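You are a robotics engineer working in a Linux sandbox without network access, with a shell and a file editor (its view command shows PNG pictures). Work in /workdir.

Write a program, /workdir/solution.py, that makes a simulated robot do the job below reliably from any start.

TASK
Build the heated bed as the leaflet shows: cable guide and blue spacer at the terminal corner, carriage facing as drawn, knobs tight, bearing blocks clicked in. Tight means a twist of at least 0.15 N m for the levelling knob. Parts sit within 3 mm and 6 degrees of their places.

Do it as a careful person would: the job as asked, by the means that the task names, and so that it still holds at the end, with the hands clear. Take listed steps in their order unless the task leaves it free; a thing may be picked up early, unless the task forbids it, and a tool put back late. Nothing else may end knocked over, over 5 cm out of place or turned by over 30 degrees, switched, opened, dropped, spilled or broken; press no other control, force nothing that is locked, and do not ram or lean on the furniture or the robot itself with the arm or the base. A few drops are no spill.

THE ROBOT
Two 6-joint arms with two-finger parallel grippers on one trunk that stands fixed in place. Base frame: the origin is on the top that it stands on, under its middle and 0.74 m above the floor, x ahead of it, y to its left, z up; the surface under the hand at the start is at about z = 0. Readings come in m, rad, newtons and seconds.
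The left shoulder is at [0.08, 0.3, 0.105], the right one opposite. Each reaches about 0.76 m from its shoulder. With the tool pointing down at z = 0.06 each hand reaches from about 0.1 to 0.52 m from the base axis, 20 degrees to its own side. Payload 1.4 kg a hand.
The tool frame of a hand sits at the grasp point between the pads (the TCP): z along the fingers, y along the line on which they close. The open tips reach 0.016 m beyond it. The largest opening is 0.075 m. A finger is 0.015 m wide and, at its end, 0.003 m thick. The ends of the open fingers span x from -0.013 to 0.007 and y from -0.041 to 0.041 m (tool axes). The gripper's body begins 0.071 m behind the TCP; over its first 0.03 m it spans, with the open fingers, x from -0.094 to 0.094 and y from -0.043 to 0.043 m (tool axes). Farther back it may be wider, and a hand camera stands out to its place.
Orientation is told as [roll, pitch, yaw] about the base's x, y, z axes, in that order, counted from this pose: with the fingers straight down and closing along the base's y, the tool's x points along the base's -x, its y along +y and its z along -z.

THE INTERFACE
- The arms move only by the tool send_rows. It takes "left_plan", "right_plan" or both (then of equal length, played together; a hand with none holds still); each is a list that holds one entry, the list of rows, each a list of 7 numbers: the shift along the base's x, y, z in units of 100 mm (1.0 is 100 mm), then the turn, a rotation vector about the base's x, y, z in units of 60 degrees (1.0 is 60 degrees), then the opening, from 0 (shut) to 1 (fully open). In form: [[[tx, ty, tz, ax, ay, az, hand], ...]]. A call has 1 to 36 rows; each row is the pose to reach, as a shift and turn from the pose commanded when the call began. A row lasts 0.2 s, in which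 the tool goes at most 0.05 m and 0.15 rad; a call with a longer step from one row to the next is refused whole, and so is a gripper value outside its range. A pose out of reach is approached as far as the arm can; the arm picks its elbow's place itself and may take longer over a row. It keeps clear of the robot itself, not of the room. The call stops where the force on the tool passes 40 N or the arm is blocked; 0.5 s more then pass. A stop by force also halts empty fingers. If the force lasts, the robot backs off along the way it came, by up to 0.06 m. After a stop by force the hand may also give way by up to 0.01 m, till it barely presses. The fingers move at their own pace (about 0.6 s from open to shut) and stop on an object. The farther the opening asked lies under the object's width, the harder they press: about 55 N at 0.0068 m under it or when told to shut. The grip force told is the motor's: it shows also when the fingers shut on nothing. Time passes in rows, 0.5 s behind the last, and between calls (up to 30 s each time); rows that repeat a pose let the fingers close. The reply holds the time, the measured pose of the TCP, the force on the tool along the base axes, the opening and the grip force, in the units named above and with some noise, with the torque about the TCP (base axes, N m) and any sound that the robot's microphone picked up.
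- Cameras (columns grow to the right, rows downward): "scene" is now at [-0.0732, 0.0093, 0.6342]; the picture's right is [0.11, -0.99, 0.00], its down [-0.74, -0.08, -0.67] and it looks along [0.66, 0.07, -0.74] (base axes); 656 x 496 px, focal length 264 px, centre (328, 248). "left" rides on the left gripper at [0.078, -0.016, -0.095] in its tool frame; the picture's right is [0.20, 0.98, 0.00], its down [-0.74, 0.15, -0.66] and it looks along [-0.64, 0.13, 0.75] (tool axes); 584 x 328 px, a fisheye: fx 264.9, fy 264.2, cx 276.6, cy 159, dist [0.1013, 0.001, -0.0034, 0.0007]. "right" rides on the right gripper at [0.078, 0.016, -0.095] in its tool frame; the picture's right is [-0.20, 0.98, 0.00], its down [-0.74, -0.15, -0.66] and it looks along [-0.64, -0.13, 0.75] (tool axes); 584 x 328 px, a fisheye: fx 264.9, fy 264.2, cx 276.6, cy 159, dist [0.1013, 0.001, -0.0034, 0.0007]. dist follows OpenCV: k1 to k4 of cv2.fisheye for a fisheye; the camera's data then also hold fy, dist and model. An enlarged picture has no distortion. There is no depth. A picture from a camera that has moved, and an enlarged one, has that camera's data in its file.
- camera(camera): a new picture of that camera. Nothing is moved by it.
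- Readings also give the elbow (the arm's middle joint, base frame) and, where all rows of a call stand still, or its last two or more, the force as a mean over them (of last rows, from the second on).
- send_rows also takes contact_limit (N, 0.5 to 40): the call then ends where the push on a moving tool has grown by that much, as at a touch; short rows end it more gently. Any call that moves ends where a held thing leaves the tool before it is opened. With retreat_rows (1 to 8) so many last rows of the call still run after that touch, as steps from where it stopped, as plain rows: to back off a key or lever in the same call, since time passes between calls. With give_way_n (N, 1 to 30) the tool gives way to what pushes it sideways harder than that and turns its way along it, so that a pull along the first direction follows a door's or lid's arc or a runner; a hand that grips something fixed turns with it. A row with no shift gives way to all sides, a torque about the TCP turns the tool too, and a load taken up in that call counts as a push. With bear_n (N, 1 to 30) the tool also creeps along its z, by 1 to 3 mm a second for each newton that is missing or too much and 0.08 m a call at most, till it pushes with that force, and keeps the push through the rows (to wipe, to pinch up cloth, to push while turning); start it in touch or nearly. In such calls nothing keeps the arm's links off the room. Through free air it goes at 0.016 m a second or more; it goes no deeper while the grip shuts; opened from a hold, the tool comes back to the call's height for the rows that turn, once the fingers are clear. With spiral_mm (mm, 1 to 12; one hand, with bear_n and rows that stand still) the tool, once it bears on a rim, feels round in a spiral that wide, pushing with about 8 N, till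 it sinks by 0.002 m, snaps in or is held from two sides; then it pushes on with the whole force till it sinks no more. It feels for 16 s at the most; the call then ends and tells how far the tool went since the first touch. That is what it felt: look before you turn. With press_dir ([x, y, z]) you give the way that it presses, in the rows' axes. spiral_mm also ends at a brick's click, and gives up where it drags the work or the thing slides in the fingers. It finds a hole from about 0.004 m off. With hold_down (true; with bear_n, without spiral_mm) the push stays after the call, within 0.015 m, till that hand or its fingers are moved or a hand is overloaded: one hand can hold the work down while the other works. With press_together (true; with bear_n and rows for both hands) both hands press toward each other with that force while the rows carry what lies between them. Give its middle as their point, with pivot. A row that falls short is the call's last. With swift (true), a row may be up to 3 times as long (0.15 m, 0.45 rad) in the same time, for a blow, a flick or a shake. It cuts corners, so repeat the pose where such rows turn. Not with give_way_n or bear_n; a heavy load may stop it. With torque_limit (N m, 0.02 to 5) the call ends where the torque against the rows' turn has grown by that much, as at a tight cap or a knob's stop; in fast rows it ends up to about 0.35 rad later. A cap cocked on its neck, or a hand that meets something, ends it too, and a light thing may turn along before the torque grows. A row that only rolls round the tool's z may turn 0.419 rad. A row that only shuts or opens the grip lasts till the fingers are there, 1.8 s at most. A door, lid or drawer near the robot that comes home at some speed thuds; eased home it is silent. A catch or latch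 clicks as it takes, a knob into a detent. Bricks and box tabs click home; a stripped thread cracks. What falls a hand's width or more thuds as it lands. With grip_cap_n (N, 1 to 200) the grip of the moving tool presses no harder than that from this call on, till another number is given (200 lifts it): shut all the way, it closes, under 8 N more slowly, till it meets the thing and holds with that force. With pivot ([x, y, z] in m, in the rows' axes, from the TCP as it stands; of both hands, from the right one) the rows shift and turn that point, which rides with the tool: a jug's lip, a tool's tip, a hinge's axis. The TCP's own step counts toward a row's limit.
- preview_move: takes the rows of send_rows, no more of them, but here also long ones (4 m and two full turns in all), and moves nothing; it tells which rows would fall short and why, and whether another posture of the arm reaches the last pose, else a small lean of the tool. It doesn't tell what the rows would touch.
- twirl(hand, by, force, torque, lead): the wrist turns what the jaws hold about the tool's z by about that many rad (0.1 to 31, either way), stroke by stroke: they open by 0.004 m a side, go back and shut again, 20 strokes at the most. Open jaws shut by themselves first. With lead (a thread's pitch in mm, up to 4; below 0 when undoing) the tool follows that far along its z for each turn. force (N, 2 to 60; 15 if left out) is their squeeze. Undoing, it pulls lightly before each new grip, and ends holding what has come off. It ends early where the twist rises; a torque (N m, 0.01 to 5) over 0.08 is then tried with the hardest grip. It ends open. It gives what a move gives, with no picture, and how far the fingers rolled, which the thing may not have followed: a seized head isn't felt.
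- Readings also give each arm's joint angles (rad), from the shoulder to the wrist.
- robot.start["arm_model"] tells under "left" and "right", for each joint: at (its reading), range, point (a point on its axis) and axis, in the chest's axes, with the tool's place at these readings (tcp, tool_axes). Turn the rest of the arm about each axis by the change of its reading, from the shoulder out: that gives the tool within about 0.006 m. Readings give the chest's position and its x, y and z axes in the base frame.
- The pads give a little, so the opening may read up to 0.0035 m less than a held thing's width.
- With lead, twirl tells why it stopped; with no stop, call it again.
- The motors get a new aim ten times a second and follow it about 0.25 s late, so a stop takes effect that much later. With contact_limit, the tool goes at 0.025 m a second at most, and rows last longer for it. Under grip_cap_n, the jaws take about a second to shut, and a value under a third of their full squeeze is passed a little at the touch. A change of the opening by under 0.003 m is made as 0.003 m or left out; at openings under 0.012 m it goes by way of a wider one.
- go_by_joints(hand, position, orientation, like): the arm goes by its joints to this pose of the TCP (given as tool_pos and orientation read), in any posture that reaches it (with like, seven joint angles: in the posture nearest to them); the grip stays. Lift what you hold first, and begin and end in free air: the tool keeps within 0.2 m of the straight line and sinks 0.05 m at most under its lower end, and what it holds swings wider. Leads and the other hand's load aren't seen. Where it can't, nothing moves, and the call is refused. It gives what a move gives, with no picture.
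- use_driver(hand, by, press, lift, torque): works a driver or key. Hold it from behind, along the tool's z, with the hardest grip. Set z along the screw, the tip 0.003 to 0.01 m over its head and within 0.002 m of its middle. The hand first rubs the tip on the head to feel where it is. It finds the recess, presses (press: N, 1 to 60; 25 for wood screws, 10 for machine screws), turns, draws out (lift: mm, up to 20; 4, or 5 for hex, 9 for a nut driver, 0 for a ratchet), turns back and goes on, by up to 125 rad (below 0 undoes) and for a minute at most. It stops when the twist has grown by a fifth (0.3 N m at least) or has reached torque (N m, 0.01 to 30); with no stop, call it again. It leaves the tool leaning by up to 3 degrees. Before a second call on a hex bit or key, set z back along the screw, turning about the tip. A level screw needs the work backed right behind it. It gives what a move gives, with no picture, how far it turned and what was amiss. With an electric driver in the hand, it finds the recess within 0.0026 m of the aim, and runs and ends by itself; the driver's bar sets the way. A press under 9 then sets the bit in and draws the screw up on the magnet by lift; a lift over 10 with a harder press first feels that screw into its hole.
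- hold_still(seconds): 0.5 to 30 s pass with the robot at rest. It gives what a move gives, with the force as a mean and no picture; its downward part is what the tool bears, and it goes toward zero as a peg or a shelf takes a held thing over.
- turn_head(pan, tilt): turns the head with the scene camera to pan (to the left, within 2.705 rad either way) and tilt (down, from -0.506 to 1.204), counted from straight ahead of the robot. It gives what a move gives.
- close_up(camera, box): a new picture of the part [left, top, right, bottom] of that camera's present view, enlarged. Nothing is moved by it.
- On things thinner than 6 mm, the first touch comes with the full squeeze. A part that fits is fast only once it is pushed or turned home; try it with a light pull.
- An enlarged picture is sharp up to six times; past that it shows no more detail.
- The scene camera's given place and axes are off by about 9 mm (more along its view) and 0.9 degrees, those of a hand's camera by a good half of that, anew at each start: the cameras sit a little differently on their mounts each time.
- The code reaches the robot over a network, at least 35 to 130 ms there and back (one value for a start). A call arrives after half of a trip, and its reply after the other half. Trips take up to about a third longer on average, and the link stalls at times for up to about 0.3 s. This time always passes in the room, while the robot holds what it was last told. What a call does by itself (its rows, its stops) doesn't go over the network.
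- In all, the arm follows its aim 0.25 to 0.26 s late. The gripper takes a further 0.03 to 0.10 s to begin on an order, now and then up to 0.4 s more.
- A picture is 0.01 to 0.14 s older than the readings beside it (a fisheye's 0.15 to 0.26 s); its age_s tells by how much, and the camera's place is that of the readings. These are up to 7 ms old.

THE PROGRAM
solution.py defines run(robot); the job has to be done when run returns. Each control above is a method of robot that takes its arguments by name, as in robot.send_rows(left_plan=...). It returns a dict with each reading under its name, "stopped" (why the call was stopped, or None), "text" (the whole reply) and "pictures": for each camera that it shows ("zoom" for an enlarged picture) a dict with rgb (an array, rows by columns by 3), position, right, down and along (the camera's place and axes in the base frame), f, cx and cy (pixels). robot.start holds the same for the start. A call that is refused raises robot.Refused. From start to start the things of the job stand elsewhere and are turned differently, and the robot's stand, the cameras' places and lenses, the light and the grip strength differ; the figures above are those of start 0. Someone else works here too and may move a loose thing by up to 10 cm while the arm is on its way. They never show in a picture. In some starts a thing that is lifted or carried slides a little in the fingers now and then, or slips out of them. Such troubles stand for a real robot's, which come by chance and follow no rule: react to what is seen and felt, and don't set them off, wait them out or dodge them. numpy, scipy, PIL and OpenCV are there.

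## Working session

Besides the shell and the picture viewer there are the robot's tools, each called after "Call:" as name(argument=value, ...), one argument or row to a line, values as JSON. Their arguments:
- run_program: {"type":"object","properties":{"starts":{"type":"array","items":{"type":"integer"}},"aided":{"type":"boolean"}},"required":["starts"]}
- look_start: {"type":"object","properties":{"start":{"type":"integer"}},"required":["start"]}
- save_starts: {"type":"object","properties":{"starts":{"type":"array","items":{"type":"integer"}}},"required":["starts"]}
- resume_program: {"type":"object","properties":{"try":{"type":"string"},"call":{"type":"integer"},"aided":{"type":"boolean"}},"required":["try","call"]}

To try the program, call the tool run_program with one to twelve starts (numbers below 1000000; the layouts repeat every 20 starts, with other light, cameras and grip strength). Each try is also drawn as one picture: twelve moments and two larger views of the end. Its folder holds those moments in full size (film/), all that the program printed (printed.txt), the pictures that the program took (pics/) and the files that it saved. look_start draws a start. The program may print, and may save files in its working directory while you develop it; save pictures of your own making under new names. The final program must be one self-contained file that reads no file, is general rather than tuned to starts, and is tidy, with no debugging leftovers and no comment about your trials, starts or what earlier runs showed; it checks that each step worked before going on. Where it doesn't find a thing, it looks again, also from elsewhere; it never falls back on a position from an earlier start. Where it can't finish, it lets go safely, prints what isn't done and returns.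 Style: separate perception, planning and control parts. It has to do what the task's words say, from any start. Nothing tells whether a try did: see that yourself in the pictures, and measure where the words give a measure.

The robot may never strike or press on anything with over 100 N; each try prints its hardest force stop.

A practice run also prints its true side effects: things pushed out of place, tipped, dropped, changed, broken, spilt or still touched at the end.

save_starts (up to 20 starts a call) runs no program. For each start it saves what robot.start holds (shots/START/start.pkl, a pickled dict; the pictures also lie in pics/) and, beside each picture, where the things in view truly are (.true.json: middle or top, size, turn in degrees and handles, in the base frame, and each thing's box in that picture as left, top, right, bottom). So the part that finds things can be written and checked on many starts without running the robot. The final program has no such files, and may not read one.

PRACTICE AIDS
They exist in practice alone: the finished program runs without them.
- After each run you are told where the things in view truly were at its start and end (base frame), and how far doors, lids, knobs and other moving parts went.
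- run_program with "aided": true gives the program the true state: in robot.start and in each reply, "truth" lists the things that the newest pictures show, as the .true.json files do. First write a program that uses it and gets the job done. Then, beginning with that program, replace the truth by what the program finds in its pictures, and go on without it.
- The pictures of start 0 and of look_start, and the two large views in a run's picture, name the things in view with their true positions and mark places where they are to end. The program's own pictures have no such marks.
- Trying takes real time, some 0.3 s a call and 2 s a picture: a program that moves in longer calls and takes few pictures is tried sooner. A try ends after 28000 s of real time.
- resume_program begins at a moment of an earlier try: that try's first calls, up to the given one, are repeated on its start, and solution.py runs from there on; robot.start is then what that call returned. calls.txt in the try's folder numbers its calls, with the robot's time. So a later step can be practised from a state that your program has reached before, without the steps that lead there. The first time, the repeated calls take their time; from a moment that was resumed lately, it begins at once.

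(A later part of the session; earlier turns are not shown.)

```bash
cd /workdir && cat src/60_hand.py src/50_plan.py
```

```text
# ----------------------------------------------------------------------------
# Control
# ----------------------------------------------------------------------------

FULL_OPENING = 75 * MM
ROW_SHIFT, ROW_TURN, MOST_ROWS = 40 * MM, 0.142, 36
TOUCH = 5.5
WIDE_VIEW = [70, 0, 490, 260]
# Half the backlash of each joint; the weight of the arm holds the second and third to one side.
PLAY = np.array([0.17, 0, 0, 0.08, 0.13, 0.15]) * DEG
# How far each motor trails its command through friction, and how much more for each metre of reach.
DRAG, DRAG_BY_REACH = np.array([[0.26, 0.27, 0.48, 0.58, 0.55, 0.38], [0, 1.25, 0, 0, 0, 0]]) * DEG


def read_pose(reading, side):
    rotation = Rotation.from_euler("xyz", reading[side + "_orientation"]).as_matrix()
    return pose(reading[side + "_tool_pos"], rotation=rotation @ FINGERS_DOWN)


class Hand:
    """One arm with its gripper and camera, commanded in calibrated coordinates.

    Three sets of angles are kept: the aim that the motors were given, the motors
    as they read, and the joints, which follow the motors with some backlash.
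    """

    def __init__(self, robot, side):
        self.robot, self.side = robot, side
        self.lens = {key: value for key, value in robot.start["pictures"][side].items() if key != "rgb"}
        mount = invert(read_pose(robot.start, side)) @ camera_pose(self.lens)
        self.arm = Arm(robot.start["arm_model"][side], np.array(robot.start["chest position"]), mount)
        self.gains = white_balance(robot.start["pictures"][side]["rgb"][:120, 150:420])
        self.opening, self.load, self.parked = FULL_OPENING, None, False
        self.joints, self.sag = self.arm.home, np.zeros(6)
        self.note(robot.start)
        self.aim = self.motors

    def note(self, reply):
        """Takes in the readings of a reply."""
        self.reply = reply
        self.width = reply[self.side + "_gripper_width"]
        self.force = np.array(reply[self.side + "_contact_force"])
        self.twist = reply[self.side + "_ft_torque"][2]
        self.motors = np.array(reply[self.side + "_joint angles"])[JOINTS]
        self.sharpen(read_pose(reply, self.side))

    def sharpen(self, read_tool):
        """Refines the motors' rounded readings by the tool's read pose."""
        tool = self.arm.true_tool(self.motors) @ invert(self.arm.read_tool(self.motors)) @ read_tool
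        self.motors = self.arm.solve(tool, self.motors)[0][0]
        self.joints = np.clip(self.joints, self.motors - PLAY, self.motors + PLAY)

    @property
    def tool(self):
        return self.arm.true_tool(self.joints)

    @property
    def camera(self):
        return self.tool @ self.arm.mount

    def own_solids(self):
        """The fingers in the camera's frame."""
        return placed(fingers(self.width), invert(self.arm.mount))

    def picture(self, points=None):
        """The wide view, or a close-up of points on the bench, taken while the arm is at rest."""
        view = WIDE_VIEW if points is None else fisheye_box(self.lens, apply(invert(self.camera), points))
        for _ in range(3):
            before = self.tool
            picture = Picture(self.robot.close_up(camera=self.side, box=view)["pictures"]["zoom"], self.gains)
            self.sharpen(picture.read_pose @ invert(self.arm.read_mount))
            if np.linalg.norm(difference(self.tool, before)[:3]) < 0.4 * MM:
                break
        return picture

    def rows(self, aims):
        start = self.arm.read_tool(self.aim)
        changes = [difference(tool, start) for tool in self.arm.read_tool(np.array(aims))]
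        return {self.side + "_plan": [[[*map(float, change / np.repeat([0.1, 60 * DEG], 3)), self.opening / FULL_OPENING]
                                       for change in changes]]}

    def send(self, aims, **options):
        """Sends one row for each aim; returns why the call was stopped, if it was."""
        try:
            reply = self.robot.send_rows(**self.rows(aims), **options)
        except self.robot.Refused as refusal:
            raise Trouble(f"the {self.side} hand's move was refused: {refusal}") from refusal
        self.note(reply)
        behind = difference(self.arm.read_tool(aims[-1]), self.arm.read_tool(self.motors))
        short = "out of reach" in reply["text"] or np.linalg.norm(behind * np.repeat([1, 0.2], 3)) > 0.12
        stopped = reply["stopped"] or ("the arm fell short" if short else None)
        self.aim = self.motors if stopped else aims[-1]
        trace(self, aims, options)  #dbg
        return stopped

    def permits(self, postures):
        """Whether the robot would let the arm go through these postures."""
        ahead = np.r_[postures[0][0], self.arm.home[1:5], postures[0][5]]
        try:
            text = self.robot.preview_move(**self.rows([*np.linspace(self.aim, ahead, 4)[1:], *postures]))["text"]
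        except self.robot.Refused:
            return False
        short = re.search(r"fall short: row ([\d, ]+)", text)
        log("      preview", pstr(self.arm.true_tool(postures[-1])), text[:150])  #dbg
        return not short or max(map(int, re.findall(r"\d+", short[1]))) <= 3

    def drag(self, joints):
        return DRAG + DRAG_BY_REACH * ground_gap(self.arm.read_tool(joints), pose(self.arm.foot))

    def next_aim(self, aim, joints, target):
        """The aim that takes the joints on to a target.

        It leads each joint by its backlash and friction.  On a short way, where
        that lead is already there, the joint sticks and is pushed harder.
        """
        way, band = target - joints, PLAY + self.drag(target)
        sense, short = np.sign(way) * (abs(way) > 0.03 * DEG), abs(way).max() < 2.5 * DEG
        led = target + self.sag + sense * band * np.where(abs(way) < 0.5 * DEG, 0.8, 1)
        pushed = aim + 0.65 * way
        if short:
            return np.where(sense * (led - pushed) > 0, led, pushed)
        return np.where(sense, led, np.clip(pushed, led - band, led + band))

    def line(self, start, end, pace):
        """The aims, one for each row, on the way from one aim to another."""
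        probe = self.arm.read_tool(np.linspace(start, end, 9))
        steps = np.array([difference(b, a) for a, b in zip(probe, probe[1:])])
        longest = np.maximum(np.linalg.norm(steps[:, :3], axis=1) / ROW_SHIFT,
                             np.linalg.norm(steps[:, 3:], axis=1) / ROW_TURN).max()
        return list(np.linspace(start, end, 2 + int(8 * longest / pace))[1:])

    def follow(self, path, hold=0, pace=1.0, **options):
        """Moves along rows of joint angles; returns why it was stopped, if it was."""
        aims = [self.aim]
        for joints, target in zip([self.joints, *path], path):
            aims += self.line(aims[-1], self.next_aim(aims[-1], joints, target), pace)
        aims += aims[-1:] * hold
        for first in range(1, len(aims), MOST_ROWS):
            stopped = self.send(aims[first:first + MOST_ROWS], **options)
            if stopped:
                return stopped
        self.sag += 0.5 * (abs(target - joints) > 2 * DEG) * (target - self.joints)
        return None

    def move(self, path, **options):
        """Moves along rows of joint angles, where nothing should be met."""
        stopped = self.follow(path, **options)
        if stopped:
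            raise Trouble(f"the {self.side} hand was stopped: {stopped}")

    def shift(self, change, **options):
        """Moves the tool by a shift and a turn."""
        count = 1 + int(np.linalg.norm(change[:3]) / (25 * MM))
        tools = [advanced(self.tool, change * share) for share in np.arange(1, count + 1) / count]
        self.move(self.arm.postures(tools, self.joints), **options)

    def go(self, goal, **options):
        """Moves straight to a pose near by."""
        self.shift(difference(goal, self.tool), **options)

    def rise(self, height):
        """Lifts the tool straight up by at least most of the height."""
        goal = raised(self.tool, height)
        for _ in range(3):
            if difference(goal, self.tool)[2] > 4 * MM:
                self.go(goal)

    def centre(self, goal, tolerance, calls, points=FINGER_TIP * UP, slack=np.inf):
        """Brings points of the tool over their goals, and to within slack of their height; returns whether they are."""
        for call in range(calls + 1):
            miss = difference(goal, self.tool)
            aside = np.linalg.norm((apply(goal, points) - apply(self.tool, points))[..., :2], axis=-1).max()
            if abs(miss[2]) < slack or miss[2] < 0 and self.force[2] > TOUCH:
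                miss[2] = 0
            if aside < tolerance and not miss[2] or call == calls:
                return aside < tolerance and not miss[2]
            self.shift(miss)

    def lower(self, goal, step, push=TOUCH, play=0.0):
        """Sinks in steps to the goal, keeping over it within play; returns False if the tool bears on something before."""
        for _ in range(40):
            miss = difference(goal, self.tool)
            if miss[2] > -0.7 * MM:
                return True
            if self.force[2] > push:
                break
            aside = miss[:2] - unit(miss[:2]) * min(play, np.linalg.norm(miss[:2]))
            self.shift(np.r_[aside, max(-step, min(miss[2], -1.5 * MM)), miss[3:]])
        return False

    def press(self, goal, push):
        """Presses down harder and harder, keeping the goal's bearing; returns whether something clicked."""
        for _ in range(25):
            miss = difference(goal, self.tool)
            aside = miss[:2] - unit(miss[:2]) * min(MM, np.linalg.norm(miss[:2]))
            target = advanced(self.tool, np.r_[aside, -6 * MM, miss[3:]])
            stopped = self.send([self.aim + self.arm.postures(target, self.joints)[0] - self.joints])
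            if "heard" in self.reply:
                return True
            if stopped or self.force[2] > push:
                break
        return False

    def relax(self):
        """Aims the motors at where they are, so that the tool presses on nothing."""
        self.send(self.line(self.aim, self.motors + self.sag, 0.6))

    def grip(self, opening, **options):
        """Sets the fingers' opening and waits for them."""
        self.opening = float(np.clip(opening, 0, FULL_OPENING))
        self.send([self.aim], **options)


class Head:
    """The scene camera; its error on the mount is taken from a sight of the bed."""

    def __init__(self, robot):
        self.robot, self.error, self.gains = robot, np.eye(4), None

    def turn(self, pan, tilt):
        self.robot.turn_head(pan=float(pan), tilt=float(tilt))

    def wide(self):
        data = self.robot.camera(camera="scene")["pictures"]["scene"]
        if self.gains is None:
            plain = Picture(data, np.ones(3))
            cells = apply(invert(plain.read_pose), bench_grid())
            self.gains = white_balance(plain.colours(plain.pixels(cells))[plain.shows(cells)])
        return Picture(data, self.gains)

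    def zoom(self, wide, middle, times):
        """A close-up around a pixel of the wide picture."""
        half = wide.size / times / 2
        middle = np.clip(middle, half, wide.size - half)
        view = [int(value) for value in np.r_[middle - half, middle + half]]
        return Picture(self.robot.close_up(camera="scene", box=view)["pictures"]["zoom"], self.gains)

    def camera(self, picture):
        return picture.read_pose @ self.error


class Cluster:
    """Solids packed for quick distance checks."""

    def __init__(self, solids):
        self.planes = np.vstack([solid.planes for solid in solids]).astype(np.float32)
        self.starts = np.cumsum([0] + [len(solid.planes) for solid in solids[:-1]])
        self.corners = np.vstack([solid.corners for solid in solids])
        ends = np.vstack([solid.corners[solid.seams] for solid in solids])
        self.points = np.vstack([self.corners] + [ends[:, 0] + share * (ends[:, 1] - ends[:, 0])
                                                  for share in (0.2, 0.4, 0.6, 0.8)])

    def distance(self, points):
        heights = self.planes[:, :3] @ points.T.astype(np.float32) + self.planes[:, 3:]
        return np.maximum.reduceat(heights, self.starts).min()

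    def clearance(self, place, room):
        """A lower bound of the gap between these solids, at a pose, and those of the room."""
        return min(room.distance(apply(place, self.points)), self.distance(apply(invert(place), room.corners)))


@lru_cache(maxsize=None)
def hand_body(opening):
    return Cluster(fingers(opening) + WRIST)


def loaded_body(opening, shape, in_tool):
    return Cluster(fingers(opening) + WRIST + placed(shape.rough, in_tool))


# How a shape is taken: where the fingertips come, the yaws of the tool with the width across, and the squeeze in N.
Grip = namedtuple("Grip", "point widths squeeze")
GRIPS = {
    GUIDE: Grip((0, 19.5, 5), {90: 18, -90: 18}, 20),
    SHORT_SPACER: Grip((0, 0, 4), {0: 16}, 4),
    TALL_SPACER: Grip((0, 0, 5.5), {0: 16}, 4),
    CARRIAGE: Grip((0, 0, 11), {90: 16, -90: 16}, 50),
    KNOB: Grip((0, 0, 3.5), {0: 40}, 25),
    BLOCK: Grip((0, 0, 11), {0: 32, 90: 22, 22: 38, -22: 38, 45: 39, -45: 39, 68: 33, -68: 33}, 40),
}
TILTS = np.array([-24, -12, 0, 8, 15, 22, 28, 35, 42]) * DEG
TAKING_GAP, LEAVING_GAP = 14 * MM, 6 * MM
LOOK_HEIGHT, ENTRY_GAP = 40 * MM, 12 * MM
SWEEP_STEP, SWEEP_OPENING, MOST_ROLL = 7.5 * DEG, 54 * MM, 108 * DEG

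Hold = namedtuple("Hold", "arm yaw tilt")
Stance = namedtuple("Stance", "merit hold place tool")
Leg = namedtuple("Leg", "part take leave slot")
Sweep = namedtuple("Sweep", "merit arm tools")


def grasp_offset(shape, hold):
    """The tool's pose in the frame of the part that it holds."""
    tip = (np.array(GRIPS[shape].point) + 5.5 * abs(np.sin(hold.tilt)) * UP) * MM
    return tool_pose(tip, hold.yaw * DEG, hold.tilt) @ pose([-0.5 * MM, 0, -FINGER_TIP])


def grip_width(shape, hold):
    return GRIPS[shape].widths[hold.yaw] * MM


def twins(shape, place):
    """The poses in which a shape looks the same as in this one."""
    return np.array([place @ pose(yaw=yaw) for yaw in np.arange(0, 2 * np.pi - 0.01, shape.period or 15 * DEG)])


class Planner:
    """Chooses hands, grasps and ways.  permits(arm, joints) asks the robot whether it can take these postures."""

    def __init__(self, bench, arms, permits):
        self.bench, self.arms, self.permits = bench, arms, permits
        self.refused = []

    def room(self, without=None, near=None):
        solids = self.bench.solids(without) + placed(MAST, self.arms[0].base)
        solids += [solid for arm in self.arms for solid in placed(TURRET, arm.base @ pose(arm.foot))]
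        if near is not None:
            solids.sort(key=lambda solid: solid.distance(near))
            solids = solids[:1] + [solid for solid in solids[1:] if solid.distance(near) < 0.17]
        return Cluster(solids)

    def ease(self, hold, tools, rises):
        """The merit of each tool pose for the arm's joints, -inf where it can't move straight through the rises."""
        joints, room = hold.arm.solve(tools)
        for rise in rises:
            lifted = tools.copy()
            lifted[:, 2, 3] += rise
            room = np.minimum(room, hold.arm.solve(lifted, joints)[1])
        merit = np.minimum(room, 0.3) / 0.3 - 0.2 * abs(joints[:, 5]) - 1.5 * abs(hold.tilt - 10 * DEG)
        merit -= abs(np.sin(2 * hold.yaw * DEG)) * 1.5
        for arm, tool in self.refused:
            if arm is hold.arm:
                merit -= 2 * ((np.linalg.norm(tools[:, :3, 3] - tool[:3, 3], axis=1) < 0.02)
                              & (np.linalg.norm(tools[:, :3, :3] - tool[:3, :3], axis=(1, 2)) < 0.3))
        return np.where(room > JOINT_MARGIN, merit, -np.inf)

    def stances(self, shape, hold, places, gap, rise, room, present=None):
        """The best few ways to have the part at one of the places in this hold, the best first."""
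        if ground_gap(places[0], pose(hold.arm.foot)) > 0.68:
            return []
        tools = places @ grasp_offset(shape, hold)
        merits = self.ease(hold, tools, [rise])
        if present is not None:
            merits += np.linalg.norm(tools[:, :3, :3] - present[:3, :3], axis=(1, 2)) < 0.35
        body, found = hand_body(grip_width(shape, hold) + gap), []
        behind_tips = body.corners[body.corners[:, 2] < 0]
        for index in np.argsort(-merits)[:np.isfinite(merits).sum()]:
            if len(found) >= 3 and found[2].merit >= merits[index]:
                break
            tool = tools[index]
            clearance = min(body.clearance(tool, room), body.clearance(raised(tool, rise), room),
                            apply(tool, behind_tips)[:, 2].min())
            if clearance > 1.5 * MM:
                found.append(Stance(merits[index] - 2 * ramp(clearance, 8 * MM, 0), hold, places[index], tool))
                found.sort(key=lambda stance: -stance.merit)
        return found

    def holds(self, shape):
        return [Hold(arm, yaw, tilt) for arm in self.arms for yaw in GRIPS[shape].widths for tilt in TILTS]

    def takes(self, part, tool=None):
        """The ways to take a part; those that need little change from the tool's pose are preferred."""
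        room = self.room(part, part.pose[:3, 3])
        places = twins(part.shape, part.pose)
        return [stance for hold in self.holds(part.shape)
                for stance in self.stances(part.shape, hold, places, TAKING_GAP, LOOK_HEIGHT / 2, room, tool)]

    def mountings(self, slot, holds):
        seat = self.bench.bed @ slot.seat
        room = self.room(None, seat[:3, 3])
        return [stance for hold in holds for stance in
                self.stances(slot.shape, hold, twins(slot.shape, seat), LEAVING_GAP, slot.entry + ENTRY_GAP, room)]

    def way_to_body(self, point):
        """The level way from a point to the nearest of the turrets and the mast."""
        ways = (np.array([arm.foot for arm in self.arms] + [np.zeros(3)]) - point) * [1, 1, 0]
        return ways[np.argmin(np.linalg.norm(ways, axis=1))]

    def near_body(self, point, postures):
        return np.linalg.norm(self.way_to_body(point)) < 0.24 or abs(postures[:, 0]).max() > 70 * DEG

    def allowed(self, stance, verdicts):
        """Whether the robot's own guard lets the arm take a stance; it is only asked near the robot's body."""
        key = id(stance)
        if key not in verdicts:
            arm, tool = stance.hold.arm, stance.tool
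            astray = pose(unit(self.way_to_body(tool[:3, 3])) * 4 * MM - 8 * MM * UP) @ tool
            postures = arm.solve([raised(tool, LOOK_HEIGHT / 2), tool, astray])[0]
            verdicts[key] = not self.near_body(tool[:3, 3], postures) or self.permits(arm, postures)
        return verdicts[key]

    def first_allowed(self, choices):
        """Of (merit, stances, ...) tuples, the best one whose stances are all allowed."""
        verdicts = {}
        for choice in sorted(choices, key=lambda choice: -choice[0]):
            if len(verdicts) < 60 and all(self.allowed(stance, verdicts) for stance in choice[1]):
                return choice
        return None

    def leg(self, parts, slot, tool=None):
        """The next move of one of the parts: to the slot, or else to a spot from which a hand can go on."""
        leaves = self.mountings(slot, [hold for hold in self.holds(slot.shape) if hold.yaw % 90 == 0])
        if not leaves:
            raise Trouble(f"no hand reaches the place of the {slot.name}")
        takes = [(part, take) for part in parts for take in self.takes(part, tool)]
        direct = self.first_allowed([(take.merit + 1.5 * leave.merit - ground_gap(take.place, leave.place),
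                                      (take, leave), part)
                                     for part, take in takes for leave in leaves if take.hold == leave.hold])
        if direct and direct[0] > -4.5:
            return Leg(direct[2], *direct[1], slot)
        relay = self.relay(takes, leaves)
        if not relay and not direct:
            raise Trouble(f"no hand can take a {slot.shape.name} where it lies")
        return relay or Leg(direct[2], *direct[1], slot)

    def free_spots(self, part):
        """Places on the table with room for the part, the nearest first."""
        solids = self.bench.solids(part) + MAST + [solid for arm in self.arms for solid in placed(TURRET, pose(arm.foot))]
        spots = np.array([(x, y, 2 * MM) for x in np.arange(0.11, 0.5, 0.025) for y in np.arange(-0.45, 0.53, 0.025)])
        gaps = np.min([solid.distance(spots + height * UP) for solid in solids for height in (0, 0.02)], axis=0)
        spots = spots[gaps > part.shape.radius + (8 * MM if part.shape is CARRIAGE else 22 * MM)] * [1, 1, 0]
        return spots[np.argsort(np.linalg.norm(spots - part.pose[:3, 3], axis=1))]

    def relay(self, takes, leaves):
        """A move to a free spot, at which one of the holds that serve the slot can take the part again."""
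        choices = []
        leaves = sorted(leaves, key=lambda leave: -leave.merit)
        onwards = {leave.hold[:2]: leave for leave in reversed(leaves) if leave.merit > leaves[0].merit - 1}
        for arm in self.arms:
            first = self.first_allowed([(take.merit - ground_gap(take.place, leaves[0].place), [take], part)
                                        for part, take in takes if take.hold.arm is arm])
            if first:
                choices += [choice for onward in onwards.values()
                            for choice in self.relay_spots(first[2], first[1][0], onward)]
        best = self.first_allowed(choices)
        return best and Leg(best[2], best[3], best[1][0], None)

    def relay_spots(self, part, take, onward):
        shape, spots = part.shape, self.free_spots(part)
        for hold in (take.hold, onward.hold):
            spots = spots[np.linalg.norm(spots - hold.arm.foot, axis=1) < 0.52]
        choices = []
        for spot in spots[:60:2]:
            places = np.array([pose(spot - apply(pose(yaw=yaw), shape.centre) * [1, 1, 0], yaw)
                               for yaw in np.arange(0, 360, 30) * DEG])
            merits = self.ease(take.hold, places @ grasp_offset(shape, take.hold), [LOOK_HEIGHT])
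            again = self.ease(onward.hold, places @ grasp_offset(shape, onward.hold), [LOOK_HEIGHT])
            turns = round(shape.period / (30 * DEG)) or 1
            merits += np.tile(again.reshape(-1, turns).max(0), 12 // turns)
            if np.isfinite(merits.max()):
                place, room = places[merits.argmax()], self.room(part, spot)
                pair = (self.stances(shape, take.hold, place[None], TAKING_GAP, LOOK_HEIGHT, room)[:1]
                        + self.stances(shape, onward.hold, twins(shape, place), TAKING_GAP, LOOK_HEIGHT, room)[:1])
                if len(pair) == 2:
                    way = ground_gap(part.pose, place) + ground_gap(place, onward.place)
                    choices.append((sum(stance.merit for stance in (take, onward, *pair)) - 2 * way, pair, part, take))
            if len(choices) >= 8:
                break
        return choices

    def spot_for(self, part, take):
        """A place on the table where a hand can set down the part that it has taken."""
        best = self.first_allowed(self.relay_spots(part, take, take))
        if not best:
            raise Trouble(f"no room to put the {part.shape.name} down")
        return best[1][0].place

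    def sweeps(self, place, arm, tilt, room):
        """The longest clockwise turn that a hand can give a knob, and its middle part."""
        tools = np.array([pose(yaw=-yaw) for yaw in np.arange(0, 2 * np.pi - 0.01, SWEEP_STEP)])
        tools = raised(tools @ grasp_offset(KNOB, Hold(arm, 0, tilt)), MM)
        joints, slack = arm.solve(pose(place) @ tools)
        body, runs = hand_body(SWEEP_OPENING), [[]]
        free = (slack > JOINT_MARGIN) & (abs(joints[:, 5]) < MOST_ROLL)
        for index in np.roll(np.arange(len(tools)), -np.argmin(free)):
            if free[index] and body.clearance(pose(place) @ tools[index], room) > 2.5 * MM:
                runs[-1].append(index)
            else:
                runs.append([])
        run = max(runs, key=len)
        return [Sweep(len(part) * SWEEP_STEP - 2 * np.ptp(joints[part, 1:3], axis=0).sum(), arm, tools[part])
                for part in (run, run[len(run) // 5:-(len(run) // 5)]) if len(part) > 8]

    def sweep(self, place):
        """How to turn a knob at a place: tool poses about it, far apart in yaw but close in the heavy joints."""
        room = self.room(None, place)
        choices = [sweep for arm in self.arms if np.linalg.norm(place - arm.foot) < 0.6 for tilt in TILTS[2:-1]
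                   for sweep in self.sweeps(place, arm, tilt, room)]
        for sweep in sorted(choices, key=lambda sweep: -sweep.merit):
            postures = sweep.arm.solve(pose(place) @ sweep.tools)[0]
            if not self.near_body(place, postures) or self.permits(sweep.arm, postures[::2]):
                return sweep
        raise Trouble("no hand has room to turn the knob")

    @staticmethod
    def lofted(arm, joints, body, height, radius=np.inf):
        """A posture near this one in which the hand is at least that high and at most that far out."""
        tool = arm.true_tool(joints)
        out = (tool[:3, 3] - arm.foot) * [1, 1, 0]
        options = []
        for lean, back in product((0, 0.12, 0.25, 0.4), (0, 0.03, 0.07, 0.12, -0.04)):
            option = advanced(tool, np.r_[-unit(out) * max(back, np.linalg.norm(out) - radius),
                                          lean * np.cross(unit(out), UP)])
            options.append((lean / 4 + abs(back), raised(option, max(0, height - apply(option, body.corners)[:, 2].min()))))
        options.sort(key=lambda option: option[0])
        postures, room = arm.solve([option[1] for option in options], joints)
        return postures[np.argmax(room > 0.03)] if room.max() > 0.03 else joints

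    def route(self, arm, start, goal, body, without=None):
        """Waypoints of a way through free air, as low and as direct as the things around allow."""
        room = self.room(without)

        def clearance(joints):
            tool = arm.true_tool(joints)
            return min(body.clearance(tool, room), apply(tool, body.corners)[:, 2].min())

        wanted = min(14 * MM, clearance(start) - MM, clearance(goal) - MM)
        best = (-np.inf, None)
        for radius, height in product((np.inf, 0.42, 0.28), (0, 0.045, 0.06, 0.08, 0.11)):
            path = [self.lofted(arm, start, body, height), self.lofted(arm, start, body, height, radius),
                    self.lofted(arm, goal, body, height, radius), self.lofted(arm, goal, body, height), goal]
            path = [b for a, b in zip([start] + path, path) if abs(b - a).max() > 1e-3] or [goal]
            gap = np.inf
            for a, b in zip([start] + path, path):
                for joints in np.linspace(a, b, 2 + int((abs(b - a) * [8, 6, 5, 3, 3, 2]).sum() * 2))[1:]:
                    gap = min(gap, clearance(joints)) if gap > best[0] else gap
            if gap >= wanted:
                return path
            best = max(best, (gap, path), key=lambda entry: entry[0])
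        if best[0] < min(wanted, 2 * MM):
            raise Trouble("no clear way for the hand")
        return best[1]
```

```bash
cd /workdir && cat src/00_head.py src/10_models.py
```

```text
"""Builds the heated bed of the leaflet with a two-armed robot.

The file has six parts:
  geometry    poses and convex solids
  models      shapes of the parts, the leaflet and the gripper
  perception  pictures, colour search and edge fitting
  planning    arm kinematics, calibration, clearances and grasps
  control     moving one hand in calibrated coordinates
  job         the steps of the leaflet, each with its check

Lengths are in metres and angles in radians unless a name or MM says otherwise.
A pose is a 4 x 4 matrix.  Every part has its origin in the middle of its
underside (the cable guide under its eye) and its z axis up.
"""
import re
from collections import namedtuple
from copy import copy
from functools import lru_cache, partial
from itertools import product

import cv2
import numpy as np
from scipy.optimize import least_squares
from scipy.spatial import ConvexHull
from scipy.spatial.transform import Rotation

MM = 1e-3
DEG = np.pi / 180
UP = np.array([0.0, 0.0, 1.0])


class Trouble(Exception):
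    """A step did not work; the message says what was seen or felt."""


# ----------------------------------------------------------------------------
# Geometry
# ----------------------------------------------------------------------------

def pose(position=(0, 0, 0), yaw=0.0, rotation=None):
    result = np.eye(4)
    c, s = np.cos(yaw), np.sin(yaw)
    result[:3, :3] = [[c, -s, 0], [s, c, 0], [0, 0, 1]] if rotation is None else rotation
    result[:3, 3] = position
    return result


def turned(vector):
    """The pose that turns by a rotation vector."""
    return pose(rotation=cv2.Rodrigues(np.asarray(vector, float))[0])


def motion(vector):
    """The pose given by a shift and a rotation vector."""
    return pose(vector[:3]) @ turned(vector[3:])


def rotation_vector(transform):
    return Rotation.from_matrix(transform[..., :3, :3]).as_rotvec()


def motion_vector(transform):
    return np.r_[transform[:3, 3], rotation_vector(transform)]


def invert(transform):
    return np.linalg.inv(transform)


def apply(transform, points):
    return np.asarray(points) @ transform[:3, :3].T + transform[:3, 3]


def difference(goal, start):
    """The shift and the turn about the base's axes that lead from one pose to another."""
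    return np.r_[goal[:3, 3] - start[:3, 3], rotation_vector(goal @ invert(start))]


def advanced(start, change):
    return pose(start[:3, 3] + change[:3], rotation=turned(change[3:])[:3, :3] @ start[:3, :3])


def raised(transform, height):
    return pose(height * UP) @ transform


def yaw_of(transform):
    return np.arctan2(transform[1, 0], transform[0, 0])


def lean_of(transform):
    """The angle between a pose's z axis and the vertical."""
    return np.arccos(np.clip(transform[2, 2], -1, 1))


def levelled(transform, height=0.0):
    """The same place and heading, upright at the given height."""
    return pose([transform[0, 3], transform[1, 3], height], yaw_of(transform))


def ground_gap(first, second):
    return np.linalg.norm(first[:2, 3] - second[:2, 3])


def wrap(angle, period=2 * np.pi):
    return (angle + period / 2) % period - period / 2


def ramp(value, low, high):
    return np.clip((value - low) / (high - low), 0, 1)


def unit(vectors):
    return vectors / (np.linalg.norm(vectors, axis=-1, keepdims=True) + 1e-12)


def line_edges(start, end, outward, step):
    """Samples of a straight edge as rows of point, tangent and outward direction."""
    start, end = np.asarray(start, float), np.asarray(end, float)
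    count = max(2, int(np.linalg.norm(end - start) / step))
    share = (np.arange(count)[:, None] + 0.5) / count
    return np.c_[start + share * (end - start), np.tile(np.r_[unit(end - start), outward], (count, 1))]


def rectangle_edges(x0, x1, y0, y1, z, step, trim=0.0):
    """The sides at y0, x1, y1 and x0 of a level rectangle, without its corners."""
    return [line_edges((x0 + trim, y0, z), (x1 - trim, y0, z), (0, -1, 0), step),
            line_edges((x1, y0 + trim, z), (x1, y1 - trim, z), (1, 0, 0), step),
            line_edges((x0 + trim, y1, z), (x1 - trim, y1, z), (0, 1, 0), step),
            line_edges((x0, y0 + trim, z), (x0, y1 - trim, z), (-1, 0, 0), step)]


def circle_edges(centre, radius, step):
    angles = np.linspace(0, 2 * np.pi, max(12, int(2 * np.pi * radius / step)), endpoint=False)
    out = np.c_[np.cos(angles), np.sin(angles), 0 * angles]
    return np.c_[centre + radius * out, np.cross(UP, out), out]


class Solid:
    """A convex body given by its corners."""

    def __init__(self, corners):
        corners = np.asarray(corners, float)
        hull = ConvexHull(corners)
        self.corners = corners[np.sort(hull.vertices)]
        pairs = np.unique(np.sort(hull.simplices[:, [0, 1, 1, 2, 2, 0]].reshape(-1, 2)), axis=0)
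        self.seams = np.searchsorted(np.sort(hull.vertices), pairs)
        self.planes = np.unique(hull.equations.round(7), axis=0)
        self.centre = self.corners.mean(0)
        self.radius = np.linalg.norm(self.corners - self.centre, axis=1).max()

    def moved(self, transform):
        other = copy(self)
        other.corners = apply(transform, self.corners)
        other.planes = self.planes @ invert(transform)
        other.centre = apply(transform, self.centre)
        return other

    def distance(self, points):
        """A lower bound of the distance to the body; negative inside."""
        return (points @ self.planes[:, :3].T + self.planes[:, 3]).max(-1)

    def hides(self, eye, points, margin, beyond=False):
        """Whether the sight lines to the points (or on past them) meet the body."""
        rays = points - eye
        aside = np.linalg.norm(np.cross(unit(rays), self.centre - eye), axis=1)
        near = np.flatnonzero(aside < self.radius + 2 * abs(margin))
        room = margin - self.planes[:, :3] @ eye - self.planes[:, 3]
        rate = rays[near] @ self.planes[:, :3].T
        share = room / np.where(abs(rate) < 1e-12, 1e-12, rate)
        enter = np.where(rate < 0, share, 0).max(1, initial=0)
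        leave = np.where(rate >= 0, share, np.inf).min(1, initial=np.inf if beyond else 1)
        hidden = np.zeros(len(points), bool)
        hidden[near] = enter < leave
        return hidden

    def rim(self, eye, step):
        """Edge samples along the body's silhouette as seen from the eye."""
        along = unit(self.centre - eye)
        across = unit(np.cross(along, np.eye(3)[np.argmin(abs(along))]))
        rays = self.corners - eye
        flat = np.c_[rays @ across, rays @ np.cross(along, across)] / np.maximum(rays @ along, MM)[:, None]
        order = cv2.convexHull((flat * 1000).astype(np.float32), returnPoints=False)[:, 0]
        start = self.corners[order]
        side = np.roll(start, -1, axis=0) - start
        length = np.linalg.norm(np.cross(side, along), axis=1) + 1e-12
        ends = np.cumsum(length)
        at = np.arange(step / 2, ends[-1], step)
        index = np.searchsorted(ends, at)
        points = start[index] + side[index] * (1 - (ends[index] - at) / length[index])[:, None]
        return np.c_[points, unit(side[index]), points - self.centre]


def box(x0, x1, y0, y1, z0, z1, bevel=0.0):
    """A box with bevelled edges; all measures in mm."""
    middle = np.array([x0 + x1, y0 + y1, z0 + z1]) / 2
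    half = abs(np.array([x1 - x0, y1 - y0, z1 - z0])) / 2
    return Solid([(middle + np.multiply(signs, half - bevel * (1 - axis))) * MM
                  for signs in product((-1, 1), repeat=3) for axis in np.eye(3)])


def cylinder(radius, z0, z1, bevel=0.0, at=(0, 0), sides=40):
    """An upright cylinder with bevelled rims; all measures in mm."""
    angles = np.linspace(0, 2 * np.pi, sides, endpoint=False)
    rings = ((radius - bevel, z0), (radius, z0 + bevel), (radius, z1 - bevel), (radius - bevel, z1))
    return Solid(np.vstack([np.c_[at[0] + r * np.cos(angles), at[1] + r * np.sin(angles), np.full(sides, z)]
                            for r, z in rings]) * MM)


def prism(outline, z0, z1):
    """An upright prism on a convex outline; all measures in mm."""
    return Solid([np.array([x, y, z]) * MM for x, y in outline for z in (z0, z1)])


def placed(solids, transform):
    return [solid.moved(transform) for solid in solids]


def unhidden(edges, solids, eye, margin, beyond=False):
    """The edge samples that none of the solids hides."""
    for solid in solids:
        edges = edges[~solid.hides(eye, edges[:, :3], margin, beyond)]
    return edges


def silhouette(solids, eye, step, fillers=()):
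    """Edge samples of the outline of several solids taken as one body."""
    bodies = list(solids) + list(fillers)
    return np.vstack([unhidden(solid.rim(eye, step), [b for b in bodies if b is not solid], eye, 0.25 * MM, True)
                      for solid in solids])


# ----------------------------------------------------------------------------
# Models
# ----------------------------------------------------------------------------

def paint(hue, spread, saturation):
    """A test that gives 1 for colours of this hue (in degrees) and saturation, else 0."""
    def likeness(rgb):
        red, green, blue = rgb[..., 0], rgb[..., 1], rgb[..., 2]
        top = np.maximum(np.maximum(red, green), blue)
        strength = (top - np.minimum(np.minimum(red, green), blue)) / (top + 4)
        angle = np.arctan2(3 ** 0.5 * (green - blue), 2 * red - green - blue) / DEG
        return (ramp(strength, saturation - 0.07, saturation + 0.07) * ramp(top, 15, 30)
                * ramp(spread - abs(wrap(angle - hue, 360)), -3, 3))
    return likeness


RED, ORANGE, YELLOW = paint(-2, 13, 0.33), paint(17, 11, 0.47), paint(46, 14, 0.52)
GREEN, BLUE, BRASS = paint(133, 51, 0.3), paint(222, 25, 0.47), paint(44, 20, 0.3)


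def warmth(rgb):
    return (rgb[..., 0] - rgb[..., 2]) / (rgb.max(-1) + 4)


def brightening(inner, outer):
    return np.log((outer.mean(-1) + 8) / (inner.mean(-1) + 8))


def darker(inner, outer):
    return ramp(brightening(inner, outer), 0.2, 0.6)


def lighter(inner, outer):
    return darker(outer, inner)


def black_inside(inner, outer):
    return darker(inner, outer) * ramp(inner.mean(-1), 85, 65)


def black_on_table(inner, outer):
    return black_inside(inner, outer) * ramp(warmth(outer), 0.05, 0.12)


def grey_on_black(inner, outer):
    return black_inside(outer, inner) * ramp(warmth(inner), 0.2, 0.12)


def grey_on_other(inner, outer):
    on_table = ramp(warmth(outer) - warmth(inner), 0.08, 0.18) * ramp(inner.mean(-1), 35, 55)
    return np.maximum(on_table, grey_on_black(inner, outer))


def stripe(inner, outer):
    return ramp(brightening(outer, inner), 0.04, 0.12) * ramp(inner.mean(-1), 95, 75)


class Shape:
    """A kind of part: its exact and rough solids, its colour and the turn after which it looks the same."""

    def __init__(self, name, solids, rough, colour=None, period=2 * np.pi, hole=None, fillers=()):
        self.name, self.colour, self.period, self.hole = name, colour, period, hole
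        self.solids, self.rough, self.fillers = solids, rough, list(fillers)
        self.corners = np.vstack([solid.corners for solid in self.solids])
        self.hull = Solid(self.corners)
        self.centre = (self.corners.min(0) + self.corners.max(0)) / 2
        self.height = self.corners[:, 2].max()
        self.radius = np.linalg.norm(self.corners - self.centre, axis=1).max()

    def step(self, eye, f):
        """The spacing of edge samples that comes to some four pixels."""
        return 4 * np.linalg.norm(eye - self.centre) / f

    def outline(self, eye, f, reach):
        """The edges seen from the eye, in groups of samples, colour test and weight."""
        def leaves(inner, outer):
            return self.colour(inner) * (1 - self.colour(outer))

        step = self.step(eye, f)
        groups = [(silhouette(self.solids, eye, step, self.fillers), leaves, 1.0)]
        if self.hole and reach < self.hole[0] * 4 / step and eye[2] > self.hole[1]:
            radius, height, test = self.hole
            groups.append((unhidden(circle_edges(height * UP, radius, step), self.solids[1:], eye, -MM), test, 0.5))
        return groups


STUD_PITCH, STUD_TOP, BED_TOP = 85 * MM, 34 * MM, 4 * MM
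STUDS = np.array([(-1, 1, 0), (1, 1, 0), (1, -1, 0), (-1, -1, 0)]) * STUD_PITCH
POCKETS = np.array([(-36, 24, 3), (-36, -24, 3), (36, 0, 3)]) * MM
POCKET_DEPTH = 6 * MM


class Bed(Shape):
    """The bed as it lies; the first stud is the one at the terminal corner."""

    def __init__(self):
        self.studs = [cylinder(2.5, 4, 34, 0.9, stud[:2] / MM, 12) for stud in STUDS]
        self.raised = [box(-62, 62, -62, 62, 4, 9.5), box(-63, -29, 92, 111, 4, 16)]
        body = [box(-110, 110, -110, 110, 0, 4)] + self.raised
        super().__init__("heated bed", body + self.studs, body + [box(-2.5, 2.5, -2.5, 2.5, 4, 34).moved(pose(stud))
                                                                  for stud in STUDS])
        step = 2.5 * MM
        self.decal = np.vstack(rectangle_edges(*np.array([-108, 108, -108, 108, 4]) * MM, step, 3 * MM))
        self.pad = np.vstack(rectangle_edges(*np.array([-62, 62, -62, 62, 7]) * MM, 2 * step, 4 * MM))
        sides = rectangle_edges(*np.array([-97.2, -72.9, 72.9, 108, 4]) * MM, step / 2, 2 * MM)
        self.patch = np.vstack([sides[0], sides[1], sides[3]])
        lines = [(2.537 + 5.21 * k + 1.32 * side, side) for k in range(-20, 20) for side in (-1, 1)]
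        stripes = np.vstack([line_edges((-0.1, y * MM, BED_TOP), (0.1, y * MM, BED_TOP), (0, side, 0), 8 * MM)
                             for y, side in lines])
        x, y = stripes[:, 0] / MM, stripes[:, 1] / MM
        printed = ((abs(x) < 57) & (abs(y) > 84)) | ((x < -70) & (y > 70))
        self.stripes = stripes[~printed & (np.maximum(abs(x), abs(y)) > 66)]

    def outline(self, eye, f, reach):
        def flat(edges):
            return unhidden(edges, self.raised + self.studs, eye, MM)

        groups = [(flat(self.decal), black_on_table if reach > 8 else black_inside, 1.0)]
        if reach > 5:
            return groups + [(self.pad, grey_on_black, 0.5)]
        sights = self.stripes[:, :3] - eye
        widths = 2.6 * MM * f * np.hypot(sights[:, 0], sights[:, 2]) / (sights ** 2).sum(1)
        shafts = np.vstack([stud.rim(eye, 1.5 * MM) for stud in self.studs])
        shafts = shafts[(abs(shafts[:, 5]) > 0.99) & (np.linalg.norm(shafts[:, :3] - eye, axis=1) < f * 0.5 * MM)]
        return groups + [(flat(self.patch), grey_on_black, 1.0), (shafts, grey_on_black, 0.5),
                         (flat(self.stripes[widths > reach + 1]), stripe, 0.5)]


class Carriage(Shape):
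    def __init__(self):
        self.plate = [box(-54.45, 54.45, -49.5, 49.5, 0, 3)]
        for stud in STUDS:
            self.plate.append(box(50, 120, -8.55, 8.55, 0, 3).moved(pose(yaw=np.arctan2(stud[1], stud[0]))))
            self.plate.append(cylinder(11.35, 0, 3, at=stud[:2] / MM, sides=24))
        self.clamp = box(-7.6, 7.6, -21.7, 21.7, 2.4, 28, 0.6)
        self.frames = [box(-14.3, 14.3, -19.3, 19.3, 0, 6).moved(pose(pocket)) for pocket in POCKETS]
        arms = [box(-132, 132, -10, 10, 0, 3).moved(pose(yaw=side * 45 * DEG)) for side in (-1, 1)]
        super().__init__("carriage", self.plate + self.frames + [self.clamp],
                         self.plate[:1] + arms + self.frames + [box(-8, 8, -22, 22, 3, 28)])

    def outline(self, eye, f, reach):
        step, black = self.step(eye, f), self.frames + [self.clamp]
        groups = [(unhidden(silhouette(self.plate, eye, 1.5 * step), black, eye, 0.3 * MM), grey_on_other, 1.0),
                  (silhouette(black, eye, step), black_inside, 1.0)]
        if reach * step / 4 > 3 * MM:
            return groups
        insides = []
        for x, y, z in POCKETS:
            floor, rim = (rectangle_edges(x - a, x + a, y - b, y + b, z + h, step, 4 * MM)
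                          for a, b, h in np.array([(11.4, 16.3, 0), (11.85, 16.75, 5.9)]) * MM)
            insides += [low if (eye - low[0, :3]) @ low[0, 6:] < 0 else high for low, high in zip(floor, rim)]
        return groups + [(unhidden(np.vstack(insides), [self.clamp], eye, 0.5 * MM), grey_on_black, 1.0)]


def brass_on_red(inner, outer):
    return BRASS(inner) * RED(outer)


def make_knob():
    lobe = prism([(19.88, 0), (19.64, 1.57), (19.64, -1.57), (17.6, 3.07), (17.6, -3.07)], 0, 13)
    return Shape("knob", [lobe.moved(pose(yaw=k * 30 * DEG)) for k in range(12)], [cylinder(20.4, 0, 13, sides=12)],
                 RED, 30 * DEG, (5.2 * MM, 13 * MM, brass_on_red), [cylinder(18.3, 0, 13, sides=24)])


def make_guide():
    prongs = [box(3 * side, 9 * side, 13, 26, 3, 17, 0.8) for side in (-1, 1)]
    solids = [cylinder(9, 0, 4.2, 0.8), box(-8, 8, 0, 15, 0, 4.2, 0.8), box(-9, 9, 13, 26, 0, 8, 0.8)] + prongs
    return Shape("cable guide", solids, [box(-9, 9, -9, 13, 0, 4.2), box(-9, 9, 13, 26, 0, 17)], GREEN)


def make_spacer(name, height, colour):
    return Shape(name, [cylinder(8, 0, height, 0.6)], [cylinder(8.3, 0, height, sides=10)], colour, 0.0,
                 (2.93 * MM, (height - 0.6) * MM, darker))


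def yellow_crease(inner, outer):
    return YELLOW(inner) * YELLOW(outer) * ramp(abs(brightening(inner, outer)), 0.03, 0.1)


class Block(Shape):
    def __init__(self):
        section = ((10.3, 0), (11, 0.7), (11, 21), (7, 26))
        corners = [(x * side, y, z) for x, z in section for side in (-1, 1) for y in (-16, 16)]
        solids = [Solid(np.array(corners) * MM)]
        super().__init__("bearing block", solids, solids, YELLOW, np.pi)
        self.creases = np.vstack([line_edges(*np.array([(x * side, y, z) for y in (-13, 13)]) * MM, (side, 0, 1), MM)
                                  for x, z in section[-2:] for side in (-1, 1)])

    def outline(self, eye, f, reach):
        """The silhouette, and the creases within it, which tell how the block leans."""
        inside = self.creases[self.hull.hides(eye, self.creases[:, :3], -0.5 * MM, True)]
        creases = unhidden(inside, self.solids, eye, -0.3 * MM)
        return super().outline(eye, f, reach) + [(creases, yellow_crease, 1.0)] * (reach < 13)


BED, CARRIAGE, KNOB, GUIDE, BLOCK = Bed(), Carriage(), make_knob(), make_guide(), Block()
SHORT_SPACER, TALL_SPACER = make_spacer("blue spacer", 14, BLUE), make_spacer("orange spacer", 18, ORANGE)
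SMALL_SHAPES = (KNOB, BLOCK, GUIDE, TALL_SPACER, SHORT_SPACER)

# A sheet of 420 by 297 mm that leans back from the middle of its lower edge.
LEAFLET = Solid(np.array([(x, y, z) for x, z in ((0, 0), (193, 0), (135, 265)) for y in (-210, 210)]) * MM)

FINGER_TIP = 16 * MM
# Cross-sections of a finger from its tip back: z, least x, greatest x and thickness, in mm in the tool's frame.
FINGER_SECTIONS = ((16, -5, 6, 3), (0, -20, 6.5, 6), (-20, -37, 6.5, 14), (-35, -50, 6.5, 22), (-55, -90, 6.5, 36))
FINGER = [Solid(np.array([(x, y, z) for z, x0, x1, thickness in pair for x in (x0, x1) for y in (0, thickness)]) * MM)
          for pair in zip(FINGER_SECTIONS, FINGER_SECTIONS[1:])]
FINGER.append(box(-98, 12, -40, 50, -95, -52))
WRIST = [box(-80, -8, -36, 36, -220, -95),
         box(-18, 18, -36, 36, -32, 4).moved(pose([78 * MM, 0, -95 * MM]) @ turned([0, -40 * DEG, 0]))]


def fingers(width):
    """The solids of the fingers and their slides in the tool's frame, for an opening."""
    sides = [pose([0, side * width / 2, 0], rotation=np.diag([1, side, 1])) for side in (-1, 1)]
    return [solid.moved(side) for side in sides for solid in FINGER]


# The arm's turret and the camera's mast, each with the berth that the robot gives it.
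TURRET = [cylinder(58, 0, 200, sides=12), box(-37, 37, -101, 101, 0, 6)]
MAST = [cylinder(52, 0, 60, sides=12), box(-100, 42, -42, 42, 0, 600)]
```

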